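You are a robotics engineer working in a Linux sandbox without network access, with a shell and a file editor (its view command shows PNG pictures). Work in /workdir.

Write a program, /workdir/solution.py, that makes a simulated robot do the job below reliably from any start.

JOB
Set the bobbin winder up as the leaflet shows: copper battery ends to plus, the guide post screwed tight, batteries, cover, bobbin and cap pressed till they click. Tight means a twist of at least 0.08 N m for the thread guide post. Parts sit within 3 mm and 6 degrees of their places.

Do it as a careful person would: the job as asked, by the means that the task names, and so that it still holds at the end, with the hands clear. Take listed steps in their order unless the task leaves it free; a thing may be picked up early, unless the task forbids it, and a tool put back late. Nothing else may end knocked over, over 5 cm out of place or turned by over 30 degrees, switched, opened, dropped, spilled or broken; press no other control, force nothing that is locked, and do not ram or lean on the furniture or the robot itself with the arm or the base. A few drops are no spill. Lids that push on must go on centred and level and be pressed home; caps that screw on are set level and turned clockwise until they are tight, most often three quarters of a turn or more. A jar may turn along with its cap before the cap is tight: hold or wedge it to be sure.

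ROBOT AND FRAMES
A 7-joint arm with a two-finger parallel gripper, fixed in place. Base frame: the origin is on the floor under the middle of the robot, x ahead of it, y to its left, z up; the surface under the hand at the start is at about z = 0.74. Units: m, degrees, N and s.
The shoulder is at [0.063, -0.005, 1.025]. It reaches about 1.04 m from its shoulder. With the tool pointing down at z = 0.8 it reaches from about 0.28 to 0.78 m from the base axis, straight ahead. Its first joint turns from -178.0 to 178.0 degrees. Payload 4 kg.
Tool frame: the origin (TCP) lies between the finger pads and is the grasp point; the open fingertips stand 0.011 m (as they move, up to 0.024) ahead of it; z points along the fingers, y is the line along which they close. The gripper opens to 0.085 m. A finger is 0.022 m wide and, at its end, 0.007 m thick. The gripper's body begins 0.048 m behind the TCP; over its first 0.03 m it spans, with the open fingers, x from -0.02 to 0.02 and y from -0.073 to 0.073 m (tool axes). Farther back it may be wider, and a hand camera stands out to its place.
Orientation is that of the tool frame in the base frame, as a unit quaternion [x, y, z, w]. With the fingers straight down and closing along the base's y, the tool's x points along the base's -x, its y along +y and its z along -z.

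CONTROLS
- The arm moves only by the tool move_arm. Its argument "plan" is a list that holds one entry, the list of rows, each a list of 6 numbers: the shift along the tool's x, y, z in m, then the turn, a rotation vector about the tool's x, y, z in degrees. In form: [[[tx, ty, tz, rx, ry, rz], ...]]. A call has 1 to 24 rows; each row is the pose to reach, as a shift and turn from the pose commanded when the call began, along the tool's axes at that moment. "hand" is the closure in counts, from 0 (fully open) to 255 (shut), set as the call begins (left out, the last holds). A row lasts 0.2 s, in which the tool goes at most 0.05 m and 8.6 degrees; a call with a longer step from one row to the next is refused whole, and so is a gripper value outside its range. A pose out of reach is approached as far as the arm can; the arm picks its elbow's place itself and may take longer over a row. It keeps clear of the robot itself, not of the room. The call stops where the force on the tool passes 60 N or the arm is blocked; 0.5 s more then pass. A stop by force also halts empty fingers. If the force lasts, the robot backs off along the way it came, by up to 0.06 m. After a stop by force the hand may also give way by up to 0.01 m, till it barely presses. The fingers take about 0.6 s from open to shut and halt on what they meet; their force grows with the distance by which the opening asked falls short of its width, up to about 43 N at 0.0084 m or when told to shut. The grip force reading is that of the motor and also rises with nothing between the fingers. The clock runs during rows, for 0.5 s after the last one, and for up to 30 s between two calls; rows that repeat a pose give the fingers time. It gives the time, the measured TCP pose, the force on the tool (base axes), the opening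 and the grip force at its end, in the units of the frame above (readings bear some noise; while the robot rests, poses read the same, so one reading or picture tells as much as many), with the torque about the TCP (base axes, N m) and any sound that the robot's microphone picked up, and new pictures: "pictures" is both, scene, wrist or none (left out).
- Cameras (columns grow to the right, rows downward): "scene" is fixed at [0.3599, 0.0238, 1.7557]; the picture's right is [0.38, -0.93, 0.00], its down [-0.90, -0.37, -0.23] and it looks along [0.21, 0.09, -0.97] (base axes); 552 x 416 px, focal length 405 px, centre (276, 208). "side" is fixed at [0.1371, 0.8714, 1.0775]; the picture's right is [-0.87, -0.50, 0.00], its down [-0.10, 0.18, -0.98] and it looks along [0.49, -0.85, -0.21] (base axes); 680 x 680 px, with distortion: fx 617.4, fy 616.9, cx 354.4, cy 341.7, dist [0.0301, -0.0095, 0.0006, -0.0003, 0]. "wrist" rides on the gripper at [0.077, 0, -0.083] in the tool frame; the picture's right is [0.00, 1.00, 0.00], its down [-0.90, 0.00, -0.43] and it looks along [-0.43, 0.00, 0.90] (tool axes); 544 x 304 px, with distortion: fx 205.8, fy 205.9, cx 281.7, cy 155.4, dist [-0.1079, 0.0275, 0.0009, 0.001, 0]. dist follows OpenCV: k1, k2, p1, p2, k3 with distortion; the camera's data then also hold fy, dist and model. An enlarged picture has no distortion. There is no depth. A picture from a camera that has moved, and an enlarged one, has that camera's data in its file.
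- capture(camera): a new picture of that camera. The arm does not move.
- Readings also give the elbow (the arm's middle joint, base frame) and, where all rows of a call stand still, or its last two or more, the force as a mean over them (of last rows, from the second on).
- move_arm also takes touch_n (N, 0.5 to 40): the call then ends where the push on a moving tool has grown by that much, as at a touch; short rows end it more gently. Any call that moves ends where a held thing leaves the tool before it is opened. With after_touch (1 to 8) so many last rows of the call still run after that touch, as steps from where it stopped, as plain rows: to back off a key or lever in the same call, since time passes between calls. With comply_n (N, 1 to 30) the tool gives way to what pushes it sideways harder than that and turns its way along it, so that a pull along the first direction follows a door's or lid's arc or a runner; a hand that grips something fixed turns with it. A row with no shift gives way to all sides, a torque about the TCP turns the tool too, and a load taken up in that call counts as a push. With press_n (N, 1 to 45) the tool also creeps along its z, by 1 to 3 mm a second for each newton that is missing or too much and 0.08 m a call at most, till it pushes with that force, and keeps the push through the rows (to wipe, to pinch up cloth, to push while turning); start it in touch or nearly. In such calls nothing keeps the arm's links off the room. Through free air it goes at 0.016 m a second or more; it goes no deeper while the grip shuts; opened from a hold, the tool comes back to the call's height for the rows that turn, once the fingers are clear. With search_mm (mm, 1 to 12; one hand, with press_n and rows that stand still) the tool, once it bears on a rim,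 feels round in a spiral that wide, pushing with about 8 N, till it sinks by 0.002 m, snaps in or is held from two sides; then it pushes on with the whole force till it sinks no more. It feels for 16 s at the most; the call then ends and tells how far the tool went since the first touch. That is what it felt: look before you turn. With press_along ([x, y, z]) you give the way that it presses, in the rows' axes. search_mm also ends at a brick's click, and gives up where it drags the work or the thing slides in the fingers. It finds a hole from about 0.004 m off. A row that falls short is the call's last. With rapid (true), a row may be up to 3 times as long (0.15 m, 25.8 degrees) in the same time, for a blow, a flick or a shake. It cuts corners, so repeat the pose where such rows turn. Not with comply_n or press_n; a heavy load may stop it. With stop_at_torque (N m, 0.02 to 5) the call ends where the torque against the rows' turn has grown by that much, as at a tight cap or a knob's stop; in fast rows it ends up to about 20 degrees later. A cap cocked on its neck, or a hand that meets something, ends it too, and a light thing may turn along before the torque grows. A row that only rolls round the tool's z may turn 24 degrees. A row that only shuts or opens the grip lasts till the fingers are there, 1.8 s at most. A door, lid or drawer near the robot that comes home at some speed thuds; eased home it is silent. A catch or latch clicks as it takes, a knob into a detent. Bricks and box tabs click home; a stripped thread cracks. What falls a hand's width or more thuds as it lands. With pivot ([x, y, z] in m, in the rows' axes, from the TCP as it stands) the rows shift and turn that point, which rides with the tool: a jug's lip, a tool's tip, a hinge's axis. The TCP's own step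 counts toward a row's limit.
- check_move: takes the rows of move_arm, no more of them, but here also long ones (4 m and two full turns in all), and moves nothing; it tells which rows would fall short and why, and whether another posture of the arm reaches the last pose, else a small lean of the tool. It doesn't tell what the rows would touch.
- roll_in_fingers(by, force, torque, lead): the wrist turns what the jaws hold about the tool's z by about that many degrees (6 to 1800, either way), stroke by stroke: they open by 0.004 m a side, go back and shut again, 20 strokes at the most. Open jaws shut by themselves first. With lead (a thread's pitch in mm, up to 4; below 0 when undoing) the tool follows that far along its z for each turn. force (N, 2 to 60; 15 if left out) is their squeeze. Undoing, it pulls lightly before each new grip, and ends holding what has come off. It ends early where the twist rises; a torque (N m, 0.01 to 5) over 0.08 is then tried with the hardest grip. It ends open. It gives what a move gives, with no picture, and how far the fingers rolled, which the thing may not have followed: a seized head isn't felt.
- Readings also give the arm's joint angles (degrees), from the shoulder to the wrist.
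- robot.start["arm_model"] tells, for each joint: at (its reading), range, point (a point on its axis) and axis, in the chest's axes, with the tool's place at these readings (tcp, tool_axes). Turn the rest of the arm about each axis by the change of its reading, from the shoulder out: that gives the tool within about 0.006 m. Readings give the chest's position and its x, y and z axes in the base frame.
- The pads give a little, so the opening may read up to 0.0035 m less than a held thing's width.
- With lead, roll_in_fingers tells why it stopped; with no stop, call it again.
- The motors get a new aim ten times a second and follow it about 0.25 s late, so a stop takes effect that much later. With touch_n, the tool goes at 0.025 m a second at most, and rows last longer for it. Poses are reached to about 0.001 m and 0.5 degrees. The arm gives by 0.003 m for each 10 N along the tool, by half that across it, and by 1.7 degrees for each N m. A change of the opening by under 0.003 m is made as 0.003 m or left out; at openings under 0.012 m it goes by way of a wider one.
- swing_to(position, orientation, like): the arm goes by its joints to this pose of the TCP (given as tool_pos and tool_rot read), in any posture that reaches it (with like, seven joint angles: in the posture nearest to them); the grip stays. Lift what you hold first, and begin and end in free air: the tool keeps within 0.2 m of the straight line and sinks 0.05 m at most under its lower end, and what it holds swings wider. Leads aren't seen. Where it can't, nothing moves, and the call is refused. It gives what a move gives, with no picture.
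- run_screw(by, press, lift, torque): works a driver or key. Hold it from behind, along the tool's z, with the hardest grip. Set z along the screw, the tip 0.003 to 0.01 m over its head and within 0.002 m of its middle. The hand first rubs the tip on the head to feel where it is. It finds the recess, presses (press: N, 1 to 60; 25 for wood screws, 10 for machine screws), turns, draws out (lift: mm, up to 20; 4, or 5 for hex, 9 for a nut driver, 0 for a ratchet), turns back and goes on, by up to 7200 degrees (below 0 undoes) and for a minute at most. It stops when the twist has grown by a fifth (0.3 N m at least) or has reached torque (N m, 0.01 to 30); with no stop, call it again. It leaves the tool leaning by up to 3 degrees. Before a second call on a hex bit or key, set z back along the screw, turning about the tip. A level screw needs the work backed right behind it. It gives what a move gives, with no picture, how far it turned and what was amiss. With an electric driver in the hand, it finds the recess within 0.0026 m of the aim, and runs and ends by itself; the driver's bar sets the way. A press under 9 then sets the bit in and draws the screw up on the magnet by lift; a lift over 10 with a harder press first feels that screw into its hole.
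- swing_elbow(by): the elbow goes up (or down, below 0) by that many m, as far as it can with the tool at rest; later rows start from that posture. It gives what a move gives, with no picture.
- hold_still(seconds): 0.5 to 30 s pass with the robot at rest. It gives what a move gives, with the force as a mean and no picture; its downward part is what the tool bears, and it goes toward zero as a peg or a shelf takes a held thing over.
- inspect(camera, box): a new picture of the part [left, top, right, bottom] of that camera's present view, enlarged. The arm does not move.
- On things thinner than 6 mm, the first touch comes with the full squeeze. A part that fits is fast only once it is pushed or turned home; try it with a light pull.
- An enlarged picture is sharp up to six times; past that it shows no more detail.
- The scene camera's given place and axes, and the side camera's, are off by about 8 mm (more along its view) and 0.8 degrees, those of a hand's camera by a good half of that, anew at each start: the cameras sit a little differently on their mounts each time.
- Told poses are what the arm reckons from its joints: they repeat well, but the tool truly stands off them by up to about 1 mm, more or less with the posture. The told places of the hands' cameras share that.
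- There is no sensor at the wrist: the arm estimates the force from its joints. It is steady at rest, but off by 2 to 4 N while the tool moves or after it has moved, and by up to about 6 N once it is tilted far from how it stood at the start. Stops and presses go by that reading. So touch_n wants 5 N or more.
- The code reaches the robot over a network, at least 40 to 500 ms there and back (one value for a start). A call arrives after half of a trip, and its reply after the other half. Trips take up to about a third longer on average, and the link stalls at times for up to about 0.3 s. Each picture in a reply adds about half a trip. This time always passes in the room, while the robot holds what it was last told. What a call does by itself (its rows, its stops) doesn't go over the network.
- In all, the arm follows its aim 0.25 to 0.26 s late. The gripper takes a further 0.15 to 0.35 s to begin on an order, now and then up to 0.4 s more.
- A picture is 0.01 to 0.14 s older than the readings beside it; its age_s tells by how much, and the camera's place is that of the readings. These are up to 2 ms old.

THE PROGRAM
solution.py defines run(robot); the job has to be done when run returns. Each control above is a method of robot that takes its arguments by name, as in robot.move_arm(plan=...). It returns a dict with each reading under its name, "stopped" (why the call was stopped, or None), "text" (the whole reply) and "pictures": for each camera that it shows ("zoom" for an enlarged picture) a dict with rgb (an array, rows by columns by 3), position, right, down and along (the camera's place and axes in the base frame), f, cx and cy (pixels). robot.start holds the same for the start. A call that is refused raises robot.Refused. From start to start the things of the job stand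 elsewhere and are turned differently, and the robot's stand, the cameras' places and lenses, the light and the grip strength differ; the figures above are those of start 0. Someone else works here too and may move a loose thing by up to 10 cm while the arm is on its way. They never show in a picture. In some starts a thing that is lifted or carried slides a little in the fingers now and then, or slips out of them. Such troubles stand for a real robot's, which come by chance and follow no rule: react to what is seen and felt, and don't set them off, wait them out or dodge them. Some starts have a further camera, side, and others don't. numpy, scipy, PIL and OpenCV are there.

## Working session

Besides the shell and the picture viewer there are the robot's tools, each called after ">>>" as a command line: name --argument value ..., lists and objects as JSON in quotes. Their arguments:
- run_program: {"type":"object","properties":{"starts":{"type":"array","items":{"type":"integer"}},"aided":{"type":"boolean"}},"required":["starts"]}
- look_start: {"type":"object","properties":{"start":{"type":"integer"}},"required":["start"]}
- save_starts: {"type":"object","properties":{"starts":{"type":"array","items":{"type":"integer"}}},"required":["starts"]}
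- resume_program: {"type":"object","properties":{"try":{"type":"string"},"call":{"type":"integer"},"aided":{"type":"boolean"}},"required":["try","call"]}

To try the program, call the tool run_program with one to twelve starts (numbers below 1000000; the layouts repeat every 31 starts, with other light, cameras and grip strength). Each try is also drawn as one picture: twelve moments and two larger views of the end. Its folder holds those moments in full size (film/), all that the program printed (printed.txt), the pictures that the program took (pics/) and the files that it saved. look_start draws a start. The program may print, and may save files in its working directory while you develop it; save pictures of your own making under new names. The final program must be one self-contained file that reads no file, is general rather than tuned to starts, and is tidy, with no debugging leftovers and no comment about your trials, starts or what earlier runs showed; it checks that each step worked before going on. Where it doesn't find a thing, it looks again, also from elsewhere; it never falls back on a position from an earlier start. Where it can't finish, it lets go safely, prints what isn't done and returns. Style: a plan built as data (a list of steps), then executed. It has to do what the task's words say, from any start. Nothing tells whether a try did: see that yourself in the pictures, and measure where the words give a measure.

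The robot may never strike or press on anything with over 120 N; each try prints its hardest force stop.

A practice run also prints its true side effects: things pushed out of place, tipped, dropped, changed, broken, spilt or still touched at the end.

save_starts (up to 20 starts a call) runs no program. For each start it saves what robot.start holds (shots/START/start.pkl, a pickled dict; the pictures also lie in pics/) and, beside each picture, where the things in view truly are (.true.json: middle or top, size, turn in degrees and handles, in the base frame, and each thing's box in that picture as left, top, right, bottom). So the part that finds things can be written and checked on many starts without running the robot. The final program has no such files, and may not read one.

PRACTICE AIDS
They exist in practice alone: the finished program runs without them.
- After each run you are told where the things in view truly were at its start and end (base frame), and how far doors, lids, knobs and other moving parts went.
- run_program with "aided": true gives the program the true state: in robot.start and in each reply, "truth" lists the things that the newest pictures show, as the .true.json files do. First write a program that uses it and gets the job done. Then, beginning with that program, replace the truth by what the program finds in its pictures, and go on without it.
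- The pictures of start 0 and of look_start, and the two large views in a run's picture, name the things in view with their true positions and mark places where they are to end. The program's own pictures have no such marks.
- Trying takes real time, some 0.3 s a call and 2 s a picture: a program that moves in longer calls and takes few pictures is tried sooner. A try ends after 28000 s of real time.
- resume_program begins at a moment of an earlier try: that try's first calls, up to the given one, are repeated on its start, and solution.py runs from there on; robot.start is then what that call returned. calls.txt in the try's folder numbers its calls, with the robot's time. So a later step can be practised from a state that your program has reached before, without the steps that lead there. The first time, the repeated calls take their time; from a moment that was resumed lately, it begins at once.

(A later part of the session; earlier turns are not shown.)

>>> run_program --starts '[63,67,68,69,70,73]' --aided true

```text
start 63: the program ran to its end; ended at 651 s after 383 calls; force stops 0; side effects: none; picture: runs/019_start63/film.png
truly, at the start (base frame, m): bobbin winder middle [0.667, 0.17, 0.791], turned -90.0 degrees; winding spool middle [0.823, 0.307, 0.761], turned -1.0 degrees; battery middle [0.613, -0.02, 0.756], turned -90.0 degrees; battery middle [0.663, -0.02, 0.756], turned -90.0 degrees; battery cover middle [0.538, -0.009, 0.757], turned 110.0 degrees; thread guide post middle [0.53, 0.131, 0.751], turned 94.0 degrees; empty bobbin middle [0.527, 0.322, 0.746], turned -79.0 degrees; spool cap middle [0.571, 0.221, 0.757], turned 104.0 degrees
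truly, at the end (base frame, m): bobbin winder middle [0.665, 0.169, 0.791], turned -91.0 degrees; winding spool middle [0.69, 0.221, 0.8], turned 7.0 degrees; battery middle [0.679, 0.121, 0.79], turned -91.0 degrees; battery middle [0.653, 0.121, 0.79], turned -91.0 degrees; battery cover middle [0.666, 0.121, 0.791], turned 89.0 degrees; thread guide post middle [0.64, 0.236, 0.798], turned 150.0 degrees; empty bobbin middle [0.641, 0.182, 0.793], turned -34.0 degrees; spool cap middle [0.69, 0.221, 0.83], turned 94.0 degrees; bobbin winder board middle [0.687, 0.17, 0.746], turned -90.0 degrees; bobbin winder leaflet middle [0.958, 0.289, 0.873], turned -89.0 degrees
All steps are done.

start 67: the program ran to its end; ended at 589 s after 301 calls; force stops 0; side effects: none; picture: runs/019_start67/film.png
truly, at the start (base frame, m): bobbin winder middle [0.565, 0.2, 0.791], turned -90.0 degrees; winding spool middle [0.469, 0.396, 0.77], turned -126.0 degrees; battery middle [0.51, 0.011, 0.756], turned -90.0 degrees; battery middle [0.56, 0.01, 0.756], turned -90.0 degrees; battery cover middle [0.682, 0.046, 0.761], turned 132.0 degrees; thread guide post middle [0.723, 0.238, 0.751], turned 17.0 degrees; empty bobbin middle [0.475, 0.117, 0.755], turned 77.0 degrees; spool cap middle [0.426, 0.16, 0.748], turned 30.0 degrees; bobbin winder board middle [0.585, 0.2, 0.746], turned -90.0 degrees
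truly, at the end (base frame, m): bobbin winder middle [0.566, 0.2, 0.791], turned -90.0 degrees; winding spool middle [0.59, 0.252, 0.8], turned -143.0 degrees; battery middle [0.58, 0.152, 0.79], turned -90.0 degrees; battery middle [0.555, 0.152, 0.791], turned -90.0 degrees; battery cover middle [0.568, 0.152, 0.791], turned -90.0 degrees; thread guide post middle [0.54, 0.266, 0.798], turned -150.0 degrees; empty bobbin middle [0.542, 0.212, 0.793], turned 145.0 degrees; spool cap middle [0.59, 0.252, 0.83], turned 37.0 degrees; bobbin winder board middle [0.586, 0.2, 0.746], turned -90.0 degrees; bobbin winder leaflet middle [0.855, 0.37, 0.873], turned -88.0 degrees
All steps are done.

start 68: the program ran to its end; ended at 873 s after 384 calls; force stops 0; side effects: none; picture: runs/019_start68/film.png
truly, at the start (base frame, m): bobbin winder middle [0.601, 0.128, 0.791], turned 178.0 degrees; winding spool middle [0.661, 0.481, 0.755], turned -171.0 degrees; battery middle [0.513, -0.02, 0.756], turned -90.0 degrees; battery middle [0.563, -0.02, 0.756], turned -90.0 degrees; battery cover middle [0.512, 0.259, 0.761], turned 71.0 degrees; thread guide post middle [0.44, 0.248, 0.751], turned -168.0 degrees; empty bobbin middle [0.433, 0.12, 0.746], turned 54.0 degrees; spool cap middle [0.712, 0.235, 0.755], turned 10.0 degrees; bobbin winder board middle [0.587, 0.17, 0.746], turned -90.0 degrees
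truly, at the end (base frame, m): bobbin winder middle [0.604, 0.129, 0.791], turned 178.0 degrees; winding spool middle [0.655, 0.103, 0.8], turned -49.0 degrees; battery middle [0.556, 0.115, 0.79], turned 179.0 degrees; battery middle [0.556, 0.141, 0.79], turned 178.0 degrees; battery cover middle [0.556, 0.128, 0.791], turned -2.0 degrees; thread guide post middle [0.671, 0.153, 0.798], turned -112.0 degrees; empty bobbin middle [0.617, 0.152, 0.793], turned 49.0 degrees; spool cap middle [0.655, 0.103, 0.83], turned 81.0 degrees; bobbin winder board middle [0.587, 0.17, 0.746], turned -90.0 degrees; bobbin winder leaflet middle [0.877, 0.31, 0.873], turned -94.0 degrees
All steps are done.

start 69: the program ran to its end; ended at 790 s after 371 calls; force stops 0; side effects: none; picture: runs/019_start69/film.png
truly, at the start (base frame, m): bobbin winder middle [0.691, 0.168, 0.791], turned 132.0 degrees; winding spool middle [0.804, 0.407, 0.755], turned 90.0 degrees; battery middle [0.592, -0.033, 0.756], turned -88.0 degrees; battery middle [0.642, -0.031, 0.756], turned -88.0 degrees; battery cover middle [0.491, -0.036, 0.752], turned 6.0 degrees; thread guide post middle [0.695, 0.314, 0.76], turned -67.0 degrees; empty bobbin middle [0.477, 0.278, 0.746], turned -142.0 degrees; spool cap middle [0.553, 0.168, 0.757], turned -55.0 degrees; bobbin winder board middle [0.658, 0.16, 0.746], turned -88.0 degrees
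truly, at the end (base frame, m): bobbin winder middle [0.692, 0.168, 0.791], turned 132.0 degrees; winding spool middle [0.708, 0.114, 0.8], turned 29.0 degrees; battery middle [0.668, 0.211, 0.79], turned 132.0 degrees; battery middle [0.649, 0.194, 0.79], turned 132.0 degrees; battery cover middle [0.658, 0.203, 0.791], turned -48.0 degrees; thread guide post middle [0.755, 0.137, 0.798], turned 36.0 degrees; empty bobbin middle [0.718, 0.176, 0.793], turned -174.0 degrees; spool cap middle [0.709, 0.114, 0.83], turned -59.0 degrees; bobbin winder board middle [0.659, 0.16, 0.746], turned -88.0 degrees; bobbin winder leaflet middle [0.92, 0.291, 0.873], turned -92.0 degrees
screw the guide post tight: the post is no longer where it was
All steps are done.

start 70: the program ran to its end; ended at 508 s after 284 calls; force stops 0; side effects: none; picture: runs/019_start70/film.png
truly, at the start (base frame, m): bobbin winder middle [0.638, 0.023, 0.791], turned 7.0 degrees; winding spool middle [0.425, 0.313, 0.755], turned 103.0 degrees; battery middle [0.518, -0.113, 0.756], turned -90.0 degrees; battery middle [0.568, -0.113, 0.756], turned -90.0 degrees; battery cover middle [0.482, -0.023, 0.761], turned -156.0 degrees; thread guide post middle [0.695, 0.149, 0.76], turned -44.0 degrees; empty bobbin middle [0.443, 0.178, 0.746], turned -103.0 degrees; spool cap middle [0.597, 0.144, 0.757], turned -179.0 degrees; bobbin winder board middle [0.591, 0.077, 0.746], turned -90.0 degrees
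truly, at the end (base frame, m): bobbin winder middle [0.639, 0.023, 0.791], turned 6.0 degrees; winding spool middle [0.585, 0.041, 0.8], turned -14.0 degrees; battery middle [0.687, 0.017, 0.79], turned 6.0 degrees; battery middle [0.685, 0.043, 0.79], turned 6.0 degrees; battery cover middle [0.686, 0.03, 0.791], turned -174.0 degrees; thread guide post middle [0.576, -0.01, 0.798], turned -25.0 degrees; empty bobbin middle [0.629, -0.002, 0.793], turned -103.0 degrees; spool cap middle [0.584, 0.041, 0.83], turned 166.0 degrees; bobbin winder board middle [0.591, 0.077, 0.746], turned -90.0 degrees; bobbin winder leaflet middle [0.864, 0.178, 0.873], turned -90.0 degrees
put the spool on its pin: the part has slipped out of the fingers
All steps are done.

start 73: the program ran to its end; ended at 596 s after 361 calls; force stops 0; side effects: none; picture: runs/019_start73/film.png
truly, at the start (base frame, m): bobbin winder middle [0.679, 0.156, 0.791], turned 149.0 degrees; winding spool middle [0.519, 0.29, 0.77], turned 155.0 degrees; battery middle [0.57, -0.063, 0.756], turned -87.0 degrees; battery middle [0.619, -0.06, 0.756], turned -87.0 degrees; battery cover middle [0.489, 0.007, 0.757], turned 177.0 degrees; thread guide post middle [0.716, 0.433, 0.751], turned 52.0 degrees; empty bobbin middle [0.511, 0.335, 0.755], turned 8.0 degrees; spool cap middle [0.533, 0.17, 0.757], turned 179.0 degrees; bobbin winder board middle [0.633, 0.131, 0.746], turned -87.0 degrees
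truly, at the end (base frame, m): bobbin winder middle [0.68, 0.156, 0.791], turned 149.0 degrees; winding spool middle [0.712, 0.108, 0.8], turned 142.0 degrees; battery middle [0.644, 0.19, 0.79], turned 149.0 degrees; battery middle [0.631, 0.168, 0.79], turned 149.0 degrees; battery cover middle [0.638, 0.179, 0.791], turned 149.0 degrees; thread guide post middle [0.75, 0.144, 0.798], turned -95.0 degrees; empty bobbin middle [0.702, 0.17, 0.793], turned -74.0 degrees; spool cap middle [0.712, 0.108, 0.83], turned 171.0 degrees; bobbin winder board middle [0.633, 0.131, 0.746], turned -87.0 degrees; bobbin winder leaflet middle [0.921, 0.257, 0.873], turned -89.0 degrees
screw the guide post tight: the part has slipped out of the fingers
press the cap on: the part has slipped out of the fingers
All steps are done.
```

```bash
cd /workdir; ls; wc -l src/*.py; cat dev.sh; cat src/10_geom.py src/20_vision.py src/25_fit.py
```

```text
dev.sh
exp
mk.sh
pics
runs
shots
solution.py
src
src_old
src_v1
start0
tools
v
  100 src/10_geom.py
  174 src/20_vision.py
   86 src/25_fit.py
   46 src/30_models.py
   58 src/35_kinds.py
  177 src/40_arm.py
  141 src/50_room.py
  231 src/60_pilot.py
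  311 src/70_job.py
 1324 total
cat src/*.py exp/dev.py > solution.py; python3 -m pyflakes solution.py 2>/dev/null; python3 -c "import solution"
"""Sets up the bobbin winder: batteries, cover, guide post, bobbin, spool and cap.

Every thing is a small painted model that is fitted to the hand camera's pictures. The same models tell which
grasps and routes are clear. PLAN, near the end, lists the steps; Job carries them out and checks each.
"""
import contextlib
import functools
import itertools
from dataclasses import dataclass

import cv2
import numpy as np
from scipy.spatial.transform import Rotation

MM = 0.001
X, Y, Z = np.eye(3)


class Trouble(Exception):
    """Something did not go as it should."""


class FellShort(Trouble):
    """The arm could not follow a row."""


# ---------------------------------------------------------------- geometry

def unit(v):
    v = np.asarray(v, float)
    return v / np.maximum(np.linalg.norm(v, axis=-1, keepdims=True), 1e-12)


def rotation(vector):
    """The matrix of a rotation vector in degrees."""
    return cv2.Rodrigues(np.radians(vector))[0]


def turn(axis, degrees):
    return rotation(unit(axis) * degrees)


def turn_of(R):
    """The rotation vector of a matrix, in degrees."""
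    return Rotation.from_matrix(R).as_rotvec(degrees=True)


def angle(a, b):
    return float(np.degrees(np.arccos(np.clip(unit(a) @ unit(b), -1, 1))))


def heading(v):
    return float(np.degrees(np.arctan2(v[1], v[0])))


def wrap(degrees):
    return (degrees + 180) % 360 - 180


def align(a, b):
    """The smallest rotation that takes direction a to direction b."""
    axis = np.cross(a, b)
    if np.linalg.norm(axis) < 1e-9:
        axis = np.cross(a, X if abs(a[0]) < 0.9 else Y)
    return turn(axis, angle(a, b))


def grid(middle, half_x, half_y, pitch):
    """Points on a level rectangle about a pose."""
    xs, ys = (np.arange(-(half // pitch), half // pitch + 1) * pitch for half in (half_x, half_y))
    return middle(np.stack(np.meshgrid(xs, ys, 0), -1).reshape(-1, 3))


class Pose:
    """A rigid placement: position p and axes R."""

    def __init__(self, p=(0, 0, 0), R=None):
        self.p = np.array(p, float)
        self.R = np.eye(3) if R is None else np.array(R, float)

    def __matmul__(self, other):
        return Pose(self(other.p), self.R @ other.R)

    def __call__(self, points):
        return np.asarray(points) @ self.R.T + self.p

    @property
    def inv(self):
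        return Pose(-self.R.T @ self.p, self.R.T)

    @property
    def axis(self):
        return self.R[:, 2]

    def moved(self, shift):
        return Pose(self.p + shift, self.R)

    def turned(self, R, about=None):
        about = self.p if about is None else about
        return Pose(about + R @ (self.p - about), R @ self.R)


# ---------------------------------------------------------------- shapes and their outlines in a picture

# Each paint is the mix of log red, green and blue in which it stands out from what is around it.
PAINTS = {
    "ground": (0, 0, 0), "chrome": (0, 0, 0), "teal": (-1, 0.6, 0.4), "blue": (-1, 0, 1),
    "copper": (1, -0.2, -0.8), "red": (1.2, -1.4, 0.2), "black": (-1.1, 0, 0.2),
    "white": (-0.3, 0, 0.8), "steel": (-1, 0, 1.2), "mat": (1, -2, 1),
}
PAINT_NAMES = list(PAINTS)
PAINT_MIX = np.array(list(PAINTS.values()), np.float32)
CHROME = PAINT_NAMES.index("chrome")


def lathe(paint, *profile, at=(0, 0)):
    """A convex turned piece from (radius, height) pairs in mm."""
    a = np.linspace(0, 2 * np.pi, 48, endpoint=False)
    rings = [np.c_[at[0] + r * np.cos(a), at[1] + r * np.sin(a), np.full_like(a, z)] for r, z in profile]
    return np.vstack(rings) * MM, PAINT_NAMES.index(paint), max(r for r, _ in profile) * MM


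def block(paint, xs, ys, zs, rounding=0.0):
    """A box piece from its ranges in mm, with rounded edges if asked."""
    low, high = np.sort([xs, ys, zs]).T
    signs = np.array(list(itertools.product((-1, 1), repeat=3)))
    corners = (low + high) / 2 + signs * ((high - low) / 2 - rounding)
    if rounding:
        octant = unit([v for v in itertools.product(range(5), repeat=3) if sum(v) == 4])
        corners = (corners[:, None] + rounding * signs[:, None] * octant).reshape(-1, 3)
    return corners * MM, PAINT_NAMES.index(paint), rounding * MM


class Shape:
    """A thing as a union of painted convex pieces that are stacked along its z."""

    def __init__(self, *pieces):
        self.pieces = pieces
        clouds, paints, roundings = zip(*pieces)
        self.points = np.vstack(clouds)
        self.first = np.cumsum([0] + [len(cloud) for cloud in clouds])
        self.paints = np.array(paints + (0,))
        self.roundings = np.array(roundings)
        self.low = np.array([cloud.min(0) for cloud in clouds])
        self.high = np.array([cloud.max(0) for cloud in clouds])
        self.bounds = self.low.min(0), self.high.max(0)
        self.radius = np.linalg.norm(self.points, axis=1).max()

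    def resting(self, spot, R):
        """The pose in which the shape, turned by R, rests on a spot."""
        return Pose(spot - Z * (self.points @ R[2]).min(), R)

    def distances(self, points):
        """How far each point (rows) is from each piece (columns); below zero inside."""
        def outside(a, b):
            return np.hypot(np.maximum(a, 0), np.maximum(b, 0)) + np.minimum(np.maximum(a, b), 0)

        x, y, z = np.moveaxis(np.abs(points[:, None] - (self.low + self.high) / 2) - (self.high - self.low) / 2, -1, 0)
        return outside(outside(x + self.roundings, y + self.roundings) - self.roundings, z)

    def outline(self, pose, view, spacing):
        """Points along the paint borders that the view shows, about `spacing` pixels apart."""
        eye = pose.inv(view.camera.p)
        gap = np.abs(np.clip(eye, self.low, self.high) - eye)
        order = np.lexsort((-np.hypot(gap[:, 0], gap[:, 1]), -gap[:, 2].round(6)))
        pixels, depth = view.project(pose(self.points))
        pixels = np.clip(pixels, -5000, 5000)
        labels = np.full(view.size[::-1], -1, np.int16)
        rows = []
        for k in order if depth.min() > 0.02 else ():
            own = pixels[self.first[k]:self.first[k + 1]].astype(np.float32)
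            hull = self.first[k] + cv2.convexHull(own, returnPoints=False)[:, 0]
            cv2.fillConvexPoly(labels, (pixels[hull] * 16).round().astype(np.int32), int(k), shift=4)
            after = np.roll(hull, -1)
            ends = np.cumsum(np.linalg.norm(pixels[after] - pixels[hull], axis=1))
            at = np.arange(spacing / 2, ends[-1], spacing)
            i = np.searchsorted(ends, at)
            begin = np.r_[0, ends][i]
            rows.append(np.c_[np.full(len(at), k), hull[i], after[i], (at - begin) / (ends[i] - begin)])
        rows = np.vstack(rows) if rows else np.zeros((0, 4))
        piece, a, b = rows[:, :3].astype(int).T
        local = self.points[a] + rows[:, 3:] * (self.points[b] - self.points[a])
        pixel, _ = view.project(pose(local))
        normal = unit(pixels[b] - pixels[a])[:, ::-1] * (1, -1)
        inner, outer = (labels[tuple(np.clip((pixel + side * normal).round().astype(int), 0,
                                             np.array(view.size) - 1).T[::-1])] for side in (-1.5, 1.5))
        keep = (inner == piece) & (self.paints[outer] != self.paints[piece]) & view.shows(pose(local))
        paints = self.paints[piece], self.paints[outer]
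        mix = PAINT_MIX[paints[0]] - PAINT_MIX[paints[1]]
        mix[(paints[0] == CHROME) & (paints[1] == 0)] = 0
        return Outline(local[keep], pixel[keep], normal[keep], mix[keep], rows[keep])


class Outline:
    """Border points: place on the shape, pixel, outward normal and the colour step to expect."""

    def __init__(self, local, pixel, normal, mix, rows):
        self.local, self.pixel, self.normal, self.mix, self.rows = local, pixel, normal, mix, rows

    def __len__(self):
        return len(self.local)


class View:
    """An enlarged picture. `mount` is the camera's error; `blocks` are (pose, low, high) boxes in front of it."""

    def __init__(self, picture, mount=None, blocks=()):
        self.rgb = cv2.GaussianBlur(np.asarray(picture["rgb"], np.float32), (0, 0), 0.7)
        self.size = self.rgb.shape[1::-1]
        axes = Rotation.from_matrix(np.c_[picture["right"], picture["down"], picture["along"]]).as_matrix()
        self.told = Pose(picture["position"], axes)
        self.mount = mount or Pose()
        self.f = picture["f"]
        self.centre = np.array([picture["cx"], picture["cy"]]) - 0.5
        self.blocks = blocks
        self.lenience = 0.0  # how much a step of another colour than the expected one counts

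    @property
    def camera(self):
        return self.told @ self.mount

    def project(self, points):
        seen = self.camera.inv(points)
        depth = seen[..., 2]
        return seen[..., :2] / np.maximum(depth, 1e-3)[..., None] * self.f + self.centre, depth

    def on_level(self, pixel, height):
        """Where the ray through a pixel meets a level plane."""
        camera = self.camera
        ray = camera.R @ np.r_[(pixel - self.centre) / self.f, 1]
        return camera.p + ray * (height - camera.p[2]) / ray[2]

    def scale(self, point):
        """Pixels per metre at a point."""
        return self.f / max(self.project(point)[1], 0.02)

    def shows(self, points):
        """Which points are in the picture and not behind a block."""
        pixel, depth = self.project(points)
        free = (depth > 0) & np.all((pixel > 3) & (pixel < np.array(self.size) - 4), axis=-1)
        for pose, low, high in self.blocks:
            eye = pose.inv(self.camera.p)
            ray = pose.inv(points) - eye + 1e-9
            t0, t1 = (low - eye) / ray, (high - eye) / ray
            enter, leave = np.minimum(t0, t1).max(-1), np.maximum(t0, t1).min(-1)
            free &= ~((enter < leave) & (enter < 1) & (leave > 0))
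        return free

    def sample(self, pixels):
        pixels = pixels.astype(np.float32)
        return cv2.remap(self.rgb, pixels[..., 0], pixels[..., 1], cv2.INTER_LINEAR, borderMode=cv2.BORDER_REPLICATE)

    def edges(self, outline, reach):
        """Look up to `reach` pixels along each normal for the expected step: its offset and how clear it is."""
        pad = 3
        n = int(np.ceil(reach)) + pad
        steps = np.arange(-n, n + 1)
        line = outline.pixel[:, None] + steps[None, :, None] * outline.normal[:, None]
        along = outline.normal[:, None, ::-1] * (1, -1)
        colours = sum(self.sample(line + s * along) for s in (-1.5, 0, 1.5)) / 3
        logs = np.log(colours + 10)
        drop = logs[:, :-4] - logs[:, 4:]
        any_colour = np.where(outline.mix.any(1), self.lenience, 0.4)[:, None] * np.linalg.norm(drop, axis=-1)
        step = np.maximum(np.einsum("ijk,ik->ij", drop, outline.mix), any_colour)
        peak = (step[:, 1:-1] >= step[:, :-2]) & (step[:, 1:-1] > step[:, 2:])
        near = np.exp(-0.5 * (steps[pad:-pad] / max(reach, 2)) ** 2)
        merit = np.where(peak, np.sqrt(np.clip(step[:, 1:-1], 0, 0.6)), 0) * near
        best = merit.argmax(1) + pad
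        each = np.arange(len(best))
        clear = np.where(merit.max(1) > 0, np.clip((step[each, best - 2] - 0.03) / 0.12, 0, 1), 0)
        around = colours[each[:, None], best[:, None] + np.arange(-pad, pad + 1)]
        slope = np.maximum(np.einsum("ijk,ik->ij", np.diff(around, axis=1), around[:, -1] - around[:, 0]), 0) ** 2
        fine = slope @ np.arange(0.5 - pad, pad) / (slope.sum(1) + 1e-9)
        return steps[best] + fine, clear


def scan(shape, turns, spots, view, blur):
    """How well a view bears out the shape in each of the turns (rows), resting on each of the spots (columns)."""
    middle = spots.mean(0)
    sigma = max(0.8, blur * view.scale(middle))
    logs = cv2.GaussianBlur(np.log(view.rgb + 10), (0, 0), sigma)
    slopes = [cv2.Sobel(logs, -1, dx, 1 - dx, scale=0.32 * np.hypot(sigma, 1)) for dx in (1, 0)]
    scores = np.zeros((len(turns), len(spots)))
    for k, R in enumerate(turns):
        pose = shape.resting(middle, R)
        outline = shape.outline(pose, view, max(2.0, shape.radius * view.scale(middle) / 6))
        if len(outline) < 8:
            continue
        pixels = view.project((spots - middle)[:, None] + pose(outline.local))[0].astype(np.float32)
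        drop = -sum(cv2.remap(slope, pixels, None, cv2.INTER_LINEAR) * normal[:, None].astype(np.float32)
                    for slope, normal in zip(slopes, outline.normal.T))
        step = np.einsum("ijk,jk->ij", drop, outline.mix)
        painted = outline.mix.any(1)
        step[:, ~painted] = 0.3 * np.abs(drop[:, ~painted].sum(-1))
        weight = np.where(painted, 1, 0.4)
        votes = np.tanh(step / 0.2) * weight / weight.sum()
        lopsided = np.linalg.norm(votes @ (outline.normal - weight @ outline.normal / weight.sum()), axis=1)
        scores[k] = votes.sum(1) - lopsided
    return scores


def support(shape, pose, views):
    """The share of the shape's borders that the views bear out."""
    shares = []
    for view in views:
        scale = view.scale(pose.p) * MM
        outline = shape.outline(pose, view, 4)
        if len(outline) < 12:
            return 0.0
        slack = max(1.2, (0.22 + 7 * min(shape.radius, 0.06)) * scale)
        offset, clear = view.edges(outline, 2 * slack)
        weight = np.where(outline.mix.any(1), 1, 0.4)
        shares.append(weight @ (clear * np.exp(-0.5 * (offset / slack) ** 2)) / weight.sum())
    return float(np.mean(shares))


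def fit(shape, pose, views, reaches, give=(0.02, 0.02, 0.02, 30, 30, 30), frame=None, anchor=None, mount=False):
    """Move a shape till its borders lie on the edges in the views.

    `reaches` are the search widths of the rounds in mm. `give` is how far the pose may leave `anchor`
    (three shifts in m, three turns in degrees) along the axes `frame`. With `mount`, the error of the hand
    camera's mounting is found along with the pose and left in the views.
    """
    anchor = anchor or pose
    frame = np.eye(3) if frame is None else frame
    prior = np.zeros((12, 12))
    prior[:6, :6] = np.kron(np.eye(2), frame.T) / np.r_[give[:3], np.radians(give[3:])][:, None]
    prior[6:, 6:] = np.diag([1 / 0.005] * 3 + [1 / 0.01] * 3) * (1 if mount else 1e6)
    for reach in reaches:
        matches = []
        for view in views:
            pixels = max(2.0, reach * MM * view.scale(pose.p))
            outline = shape.outline(pose, view, 5)
            if len(outline):
                offset, clear = view.edges(outline, pixels)
                matches.append((view, outline, outline.pixel + offset[:, None] * outline.normal, clear, pixels))
        for _ in range(4):
            own = views[0].mount
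            state = np.r_[pose.p - anchor.p, np.radians(turn_of(pose.R @ anchor.R.T)), own.p, np.radians(turn_of(own.R))]
            state[6:] *= mount
            H, g = prior.T @ prior, prior.T @ prior @ state
            for view, outline, found, clear, pixels in matches:
                points, camera = pose(outline.local), view.camera
                pixel, depth = view.project(points)
                miss = np.sum((pixel - found) * outline.normal, axis=1)
                pull = np.c_[outline.normal * view.f, -np.sum((pixel - view.centre) * outline.normal, axis=1)]
                pull /= np.maximum(depth, 0.02)[:, None]
                world = pull @ camera.R.T
                J = np.c_[world, np.cross(points - pose.p, world), -pull, -np.cross(camera.inv(points), pull)]
                soft = max(0.7, pixels / 4)
                weight = clear / (1 + (miss / soft) ** 2) / (4 * soft ** 2)
                H += J.T @ (J * weight[:, None])
                g += J.T @ (miss * weight)
            step = -np.linalg.solve(H, g)
            pose = Pose(pose.p + step[:3], Rotation.from_rotvec(step[3:6]).as_matrix() @ pose.R)
            if mount:
                own = own @ Pose(step[6:9], Rotation.from_rotvec(step[9:]).as_matrix())
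                for view in views:
                    view.mount = own
    return pose
```

```bash
cd /workdir; cat src/30_models.py src/35_kinds.py src/40_arm.py
```

```text
# ---------------------------------------------------------------- the winder and its parts (sizes in mm)

BAY, SPINDLE, STUD, PIN = (48, 2), (-12, -24), (-66, -26), (-52, 24)
SLOTS = (BAY[1] - 12.8, BAY[1] + 12.8)
BARE = (-10, 22), (-40, -4), (-78, 4)


def winder_shape():
    """The winder; its origin is the middle of its deck, and x points to the battery bay."""
    x = BAY[0]
    pieces = [block("white", (-95, 95), (-50, 50), (-30, 0), 5.8),
              lathe("teal", (7.9, 0), (7.9, 7.4), at=SPINDLE),
              lathe("chrome", (3, 7.4), (3, 17.7), (1.8, 19.7), at=SPINDLE),
              lathe("chrome", (7.1, 0), (7.1, 2.9), at=STUD),
              lathe("chrome", (2.6, 2.9), (2.6, 10), (2, 11), at=STUD),
              lathe("chrome", (3, 0), (3, 52), (1.7, 54), at=PIN)]
    for side, y in zip((-1, 1), SLOTS):
        pieces += [block("black", (x + side * 26.5, x + side * 30), (BAY[1] - 23.8, BAY[1] + 23.8), (0, 15.6)),
                   block("black", (x - 14, x + 1.7), (y - 7, y + 7), (0.1, 0.1)),
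                   block("copper", (x + 1.7, x + 14), (y - 7, y + 7), (0.1, 0.1)),
                   block("white", (x + 4.5, x + 11.5), (y - 1, y + 1), (0.2, 0.2)),
                   block("white", (x + 7, x + 9), (y - 3.5, y + 3.5), (0.2, 0.2)),
                   block("white", (x - 11.2, x - 4.8), (y - 1, y + 1), (0.2, 0.2))]
        for end in (-1, 1):
            span = (x + end * 15.1, x + end * 20.9)
            pieces.append(block("chrome", span, (y - 7.6, y + 7.6), (0, 3.7)))
            pieces += [block("black", span, (y + s * 7.6, y + s * 10.6), (0, 11.3)) for s in (-1, 1)]
    return Shape(*pieces)


WINDER = winder_shape()
BATTERY = Shape(lathe("blue", (6.6, -25), (7.2, -24.4), (7.2, 11)), lathe("copper", (7.2, 11), (7.2, 23.5), (6.4, 24.3)))
COVER = Shape(block("teal", (-33.7, 33.7), (-27.3, 27.3), (-12, 12.6), 3.4))
POST = Shape(lathe("chrome", (7, -16), (7, -7)), lathe("chrome", (7, -7), (10, -4.8), (3, -2.8)),
             lathe("chrome", (3, -1.9), (10, 0.1)), lathe("black", (10, 0.1), (11, 2.6), (11, 16)))
BOBBIN = Shape(lathe("steel", (10.35, -4.9)), lathe("steel", (4.3, -4.9), (4.3, 5.8)), lathe("steel", (10.35, 5.85)),
               lathe("black", (3.2, 5.9)))
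SPOOL = Shape(lathe("black", (3.6, -21.1)), lathe("white", (16, -21), (16, -18)), lathe("red", (15, -18), (15, 18)),
              lathe("white", (16, 18), (16, 21)), lathe("black", (3.6, 21.1)))
CAP = Shape(lathe("teal", (15, -8), (15, -6.2), (8.6, -3.9)), lathe("teal", (8.6, -3.9), (8.2, 7), (7.2, 8)),
            lathe("black", (3.2, 8.1)))
MAT = Shape(block("mat", (-120, 120), (-270, 270), (-9, 0)))
LEAFLET = Shape(block("white", (0, 2), (-210, 210), (0, 282)))
SHIRT = Shape(lathe("teal", (95, 0), (95, 25), (50, 70)))


@dataclass(frozen=True, eq=False)
class Kind:
    """What is known beforehand of a kind of thing; lengths are in mm.

    rests: the ways it may lie, as (tilt, first heading, last heading) from the mat's heading.
    grain: the pitch at which it is searched for. berth: extra room that the hand gives it.
    widths: its widths between the fingers along its x, y and z; nil where it is not taken that way.
    grip: where on its z it is taken. bite: how far the fingertips go past that point.
    depth: how far below that point the pads may reach when it stands upright.
    slack: by how much the fingers open to let it go.
    """
    shape: Shape
    rests: tuple
    grain: float
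    berth: float = 0
    widths: tuple = (0, 0, 0)
    grip: float = 0
    bite: float = 0
    depth: float = 99
    slack: float = 8

    def turns(self, pitch, ahead):
        """The orientations to try in a search."""
        step = np.clip(np.degrees(1.5 * pitch / self.shape.radius), 2, 30)
        return np.array([turn(Z, ahead + swing) @ turn(Y, tilt) for tilt, first, last in self.rests
                         for swing in np.arange(first, last + 1e-6, step)])

    def spins(self):
        """The turns about its own z that leave it as it was."""
        return [Pose(R=turn(Z, a)) for a in range(0, 360, 180 if self.widths[0] else 15)]

    def grasps(self, slants):
        """The ways to take it at these slants from its z: the width, and the tool's pose in the thing's axes."""
        for side, facing in enumerate((turn(Z, 90), np.eye(3), turn(X, 90))):
            width = self.widths[side] * MM
            for slant, flip in itertools.product(slants if side < 2 else (0,), (0, 180)) if width else ():
                R = DOWN @ turn(Y, slant) @ turn(Z, flip)
                corner = self.bite * np.cos(np.radians(slant)) + 11 * np.sin(np.radians(slant))
                rise = max(0, corner - self.depth) if slant < 70 else 0
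                point = (self.grip + rise) * MM * Z * (side < 2)
                yield width, Pose(R=facing) @ Pose(point + R[:, 2] * (self.bite * MM - fingertip(width)), R)


UPRIGHT = (0, 0, 0)
KINDS = {
    "mat": Kind(MAT, ((0, -90, 90),), 12),
    "leaflet": Kind(LEAFLET, ((20, -24, 24),), 8, berth=6),
    "shirt": Kind(SHIRT, (UPRIGHT,), 20),
    "winder": Kind(WINDER, ((0, 0, 359),), 7),
    "battery": Kind(BATTERY, ((90, 0, 359),), 5, berth=-2.5, widths=(0, 14.4, 0), bite=4, slack=4),
    "cover": Kind(COVER, ((0, 0, 179),), 6, widths=(68, 55.2, 0), bite=4),
    "post": Kind(POST, (UPRIGHT, (90, 0, 359), (115, 0, 359), (180, 0, 0)), 4, widths=(0, 21.6, 32), grip=9, bite=6.5),
    "bobbin": Kind(BOBBIN, (UPRIGHT, (35, 0, 359), (90, 0, 179)), 4, widths=(0, 20.2, 11), bite=3.3, depth=3.8),
    "spool": Kind(SPOOL, (UPRIGHT, (90, 0, 179)), 5, widths=(0, 31.4, 42), grip=10, bite=8),
    "cap": Kind(CAP, (UPRIGHT, (35, 0, 359), (117, 0, 359), (180, 0, 0)), 4, widths=(0, 16.4, 0), grip=3, bite=5, depth=6),
}


# ---------------------------------------------------------------- the arm and its hand camera

SHOULDER = np.array([0.06, 0, 1.025])
UPPER_ARM, FOREARM, WRIST_TO_TCP = 0.4208, 0.3143, 0.3095
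WIDE_OPEN = 0.0853
DOWN = np.diag([-1.0, 1, -1])


def fingertip(width):
    """How far the fingertips stand ahead of the TCP at an opening."""
    splay = 0.0371 - (0.085 - width) / 2
    return 0.0107 + 0.95 * (np.sqrt(0.0568 ** 2 - splay ** 2) - 0.043)


def finger_boxes(width):
    """The fingers and their links as (low, high) boxes in the tool's axes."""
    tip, half = fingertip(width) / MM, width / 2 / MM
    sections = [(11, half, half + 8, tip - 5, tip), (11, half, half + 10.5, tip - 12, tip - 5),
                (11, half, half + 13, tip - 38, tip - 12), (14, half, half + 31, tip - 56, tip - 38),
                (20, half, max(half + 31, 64), -95, tip - 56)]
    return [np.sort([(-x, side * y0, z0), (x, side * y1, z1)], axis=0) * MM
            for x, y0, y1, z0, z1 in sections for side in (-1, 1)]


BODY_BOXES = np.array([[(-20, -38, -95), (20, 38, -48)], [(-42, -42, -360), (42, 42, -95)],
                       [(-55, -20, -118), (-26, 20, -80)], [(38, -15, -125), (96, 15, -79)],
                       [(30, -49, -158), (76, 49, -134)]]) * MM


@functools.lru_cache(maxsize=None)
def hand_points(millimetres):
    """Points on the surface of the hand at an opening, closer together near the fingertips."""
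    clouds = []
    for low, high in [*finger_boxes(millimetres * MM), *BODY_BOXES]:
        spacing = np.interp(-high[2], (0, 0.04, 0.1), (0.004, 0.007, 0.016))
        lines = [np.linspace(a, b, 2 + int((b - a) / spacing)) for a, b in zip(low, high)]
        points = np.stack(np.meshgrid(*lines), -1).reshape(-1, 3)
        clouds.append(points[np.any((points == low) | (points == high), axis=1)])
    return np.vstack(clouds)


def outward(point):
    """The level direction from the shoulder to a point."""
    return unit((point - SHOULDER) * (1, 1, 0))


def stance(pose):
    """A tool pose as position, lean and roll. The roll is nil with the camera on the far side."""
    lean = align(-Z, pose.axis)
    return np.r_[pose.p, turn_of(lean)[:2], wrap(heading(lean.T @ pose.R[:, 0]) - heading(outward(pose.p)))]


def between(start, goal, step, degrees=8):
    """Evenly spaced tool poses up to a goal, rolling the way that keeps the last joint off its stops."""
    def pose_at(s):
        return Pose(s[:3], rotation([s[3], s[4], 0]) @ turn(Z, s[5] + heading(outward(s[:3])) + 180) @ DOWN)

    a, b = stance(start), stance(goal)
    rough = [pose_at(s) for s in np.linspace(a, b, 9)]
    swing = 8 * max(np.linalg.norm(turn_of(p.R.T @ q.R)) for p, q in zip(rough, rough[1:]))
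    count = int(max(np.linalg.norm(goal.p - start.p) / step, swing / degrees)) + 1
    return [pose_at(s) for s in np.linspace(a, b, count + 1)[1:]]


def posture(pose):
    """About the joint angles that reach a tool pose with the elbow up."""
    wrist = pose.p - WRIST_TO_TCP * pose.axis - SHOULDER
    span = np.linalg.norm(wrist)
    at_shoulder, at_wrist = (np.degrees(np.arccos(np.clip((a * a + span * span - b * b) / (2 * a * span), -1, 1)))
                             for a, b in ((UPPER_ARM, FOREARM), (FOREARM, UPPER_ARM)))
    hand = (turn(Z, heading(wrist)) @ turn(Y, angle(wrist, Z) + at_wrist)).T @ pose.axis
    return [heading(wrist), angle(wrist, Z) - at_shoulder, 0, at_shoulder + at_wrist, 0, heading(hand[::-2]), stance(pose)[5]]


def strain(pose, allowance=0.0):
    """How awkward a tool pose is for the arm: about 1 is much, and infinite is too much."""
    span, tilt = np.linalg.norm(pose.p - WRIST_TO_TCP * pose.axis - SHOULDER), angle(pose.axis, -Z)
    if not 0.29 - 0.02 * allowance < span < 0.728 + 0.005 * allowance or tilt > 66 + 5 * allowance:
        return np.inf
    _, pitch, _, _, _, bend, roll = posture(pose)
    if abs(bend) > 108 + 6 * allowance or abs(roll) > 145 + 15 * allowance or pitch < 8 - 6 * allowance:
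        return np.inf
    return ((tilt / 60) ** 2 + (roll / 145) ** 4 + 0.1 * (roll / 145) ** 2 + 0.5 * (max(0, span - 0.69) / 0.04) ** 2
            + np.interp(bend, (-10, 30), (0.5, 0)) + np.interp(pitch, (8, 20), (0.3, 0)))


class Arm:
    """The robot's controls in terms of poses. Rows start from the measured pose, which takes out its lag."""

    def __init__(self, robot):
        self.robot = robot
        self.clicks = 0
        self.gripped = 0.0  # the width of what the fingers shut on
        self.read(robot.start)
        self.lens = robot.start["pictures"]["wrist"]
        self.eye = self.pose.inv @ View(self.lens).told
        self.mount = Pose()

    def read(self, reply):
        self.pose = Pose(reply["tool_pos"], Rotation.from_quat(reply["tool_rot"]).as_matrix())
        self.width, self.joints = reply["width"], reply["joint angles"]
        self.clicks += "snap" in reply["text"]
        return reply

    def follow(self, poses, **options):
        """Go through poses. Tells whether a touch that was asked for ended the move."""
        for first in range(0, len(poses), 22):
            steps = [self.pose.inv @ pose for pose in poses[first:first + 22]]
            rows = [np.r_[step.p, turn_of(step.R)].tolist() for step in steps + steps[-1:]]
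            reply = self.read(self.robot.move_arm(plan=[rows], **options))
            if self.width < self.gripped - 0.004:
                self.gripped = 0.0
                raise Trouble("the part has slipped out of the fingers")
            if "as much as was asked" in (reply["stopped"] or ""):
                return True
            if reply["stopped"]:
                raise Trouble(reply["stopped"])
            if "out of reach" in reply["text"]:
                raise FellShort("a pose was out of reach")
        return False

    def move(self, goal, step=0.03):
        self.follow(between(self.pose, goal, step))

    def feel(self, goal, force, step=0.002):
        """Creep toward a goal till the push has grown by `force`. Tells whether it has."""
        step = max(step, np.linalg.norm(goal.p - self.pose.p) / 21.5)
        return self.follow(between(self.pose, goal, step), touch_n=force)

    def jaws(self, width):
        counts = int(np.clip(round(255 * (1 - width / WIDE_OPEN)), 0, 255))
        self.read(self.robot.move_arm(plan=[[[0] * 6] * 2], hand=counts))
        self.gripped = 0.0 if width else self.width

    def twist(self, degrees, torque):
        """One clockwise stroke on a screw head, ending open. Tells whether the twist rose to `torque`."""
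        reply = self.read(self.robot.roll_in_fingers(by=degrees, force=25, torque=torque, lead=1.3))
        self.gripped = 0.0
        return "twist" in (reply["stopped"] or "")

    def raise_elbow(self):
        """Bring the elbow back up if it has drifted aside. Tells whether all joints then have room."""
        if abs(self.joints[2]) > 30:
            self.read(self.robot.swing_elbow(by=0.3))
        return np.all(np.abs(self.joints)[[2, 4, 6]] < (90, 120, 165))

    def swing(self, goal):
        """Go to a pose by the joints, into the posture with the elbow up."""
        quaternion = Rotation.from_matrix(goal.R).as_quat()
        try:
            self.read(self.robot.swing_to(position=goal.p.tolist(), orientation=quaternion.tolist(), like=posture(goal)))
        except self.robot.Refused:
            raise Trouble("the arm could not swing round") from None

    def aimed(self, target, distance, tilt, side=0):
        """The tool pose that shows a target well above the fingers in the picture."""
        R = turn(Z, heading(outward(target)) + side + 180) @ DOWN @ turn(Y, tilt)
        ray = R @ self.eye.R @ unit([0, -0.22, 1])
        return Pose(target - distance * ray - R @ self.eye.p, R)

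    def look(self, point=None, size=None):
        """The hand camera's whole view, or the part of it that shows `size` metres about a point."""
        whole = np.array(self.lens["rgb"].shape[1::-1], float)
        middle, half = whole / 2, whole / 2
        if point is not None:
            seen = (self.pose @ self.eye @ self.mount).inv(point)
            ray = seen[:2] / seen[2]
            k1, k2 = self.lens["dist"][:2]
            middle = ray * (1 + k1 * (ray @ ray) + k2 * (ray @ ray) ** 2) * self.lens["f"]
            half = half * np.clip(size / seen[2] * self.lens["f"] / whole[1], 1 / 6, 1)
            middle = np.clip(middle + (self.lens["cx"], self.lens["cy"]), half, whole - half)
        reply = self.robot.inspect(camera="wrist", box=np.r_[middle - half, middle + half].tolist())
        self.clicks += "snap" in reply["text"]
        blocks = [(self.pose, low - 0.7 * MM, high + 0.7 * MM) for low, high in finger_boxes(self.width)]
        return View(reply["pictures"]["zoom"], self.mount, blocks)
```

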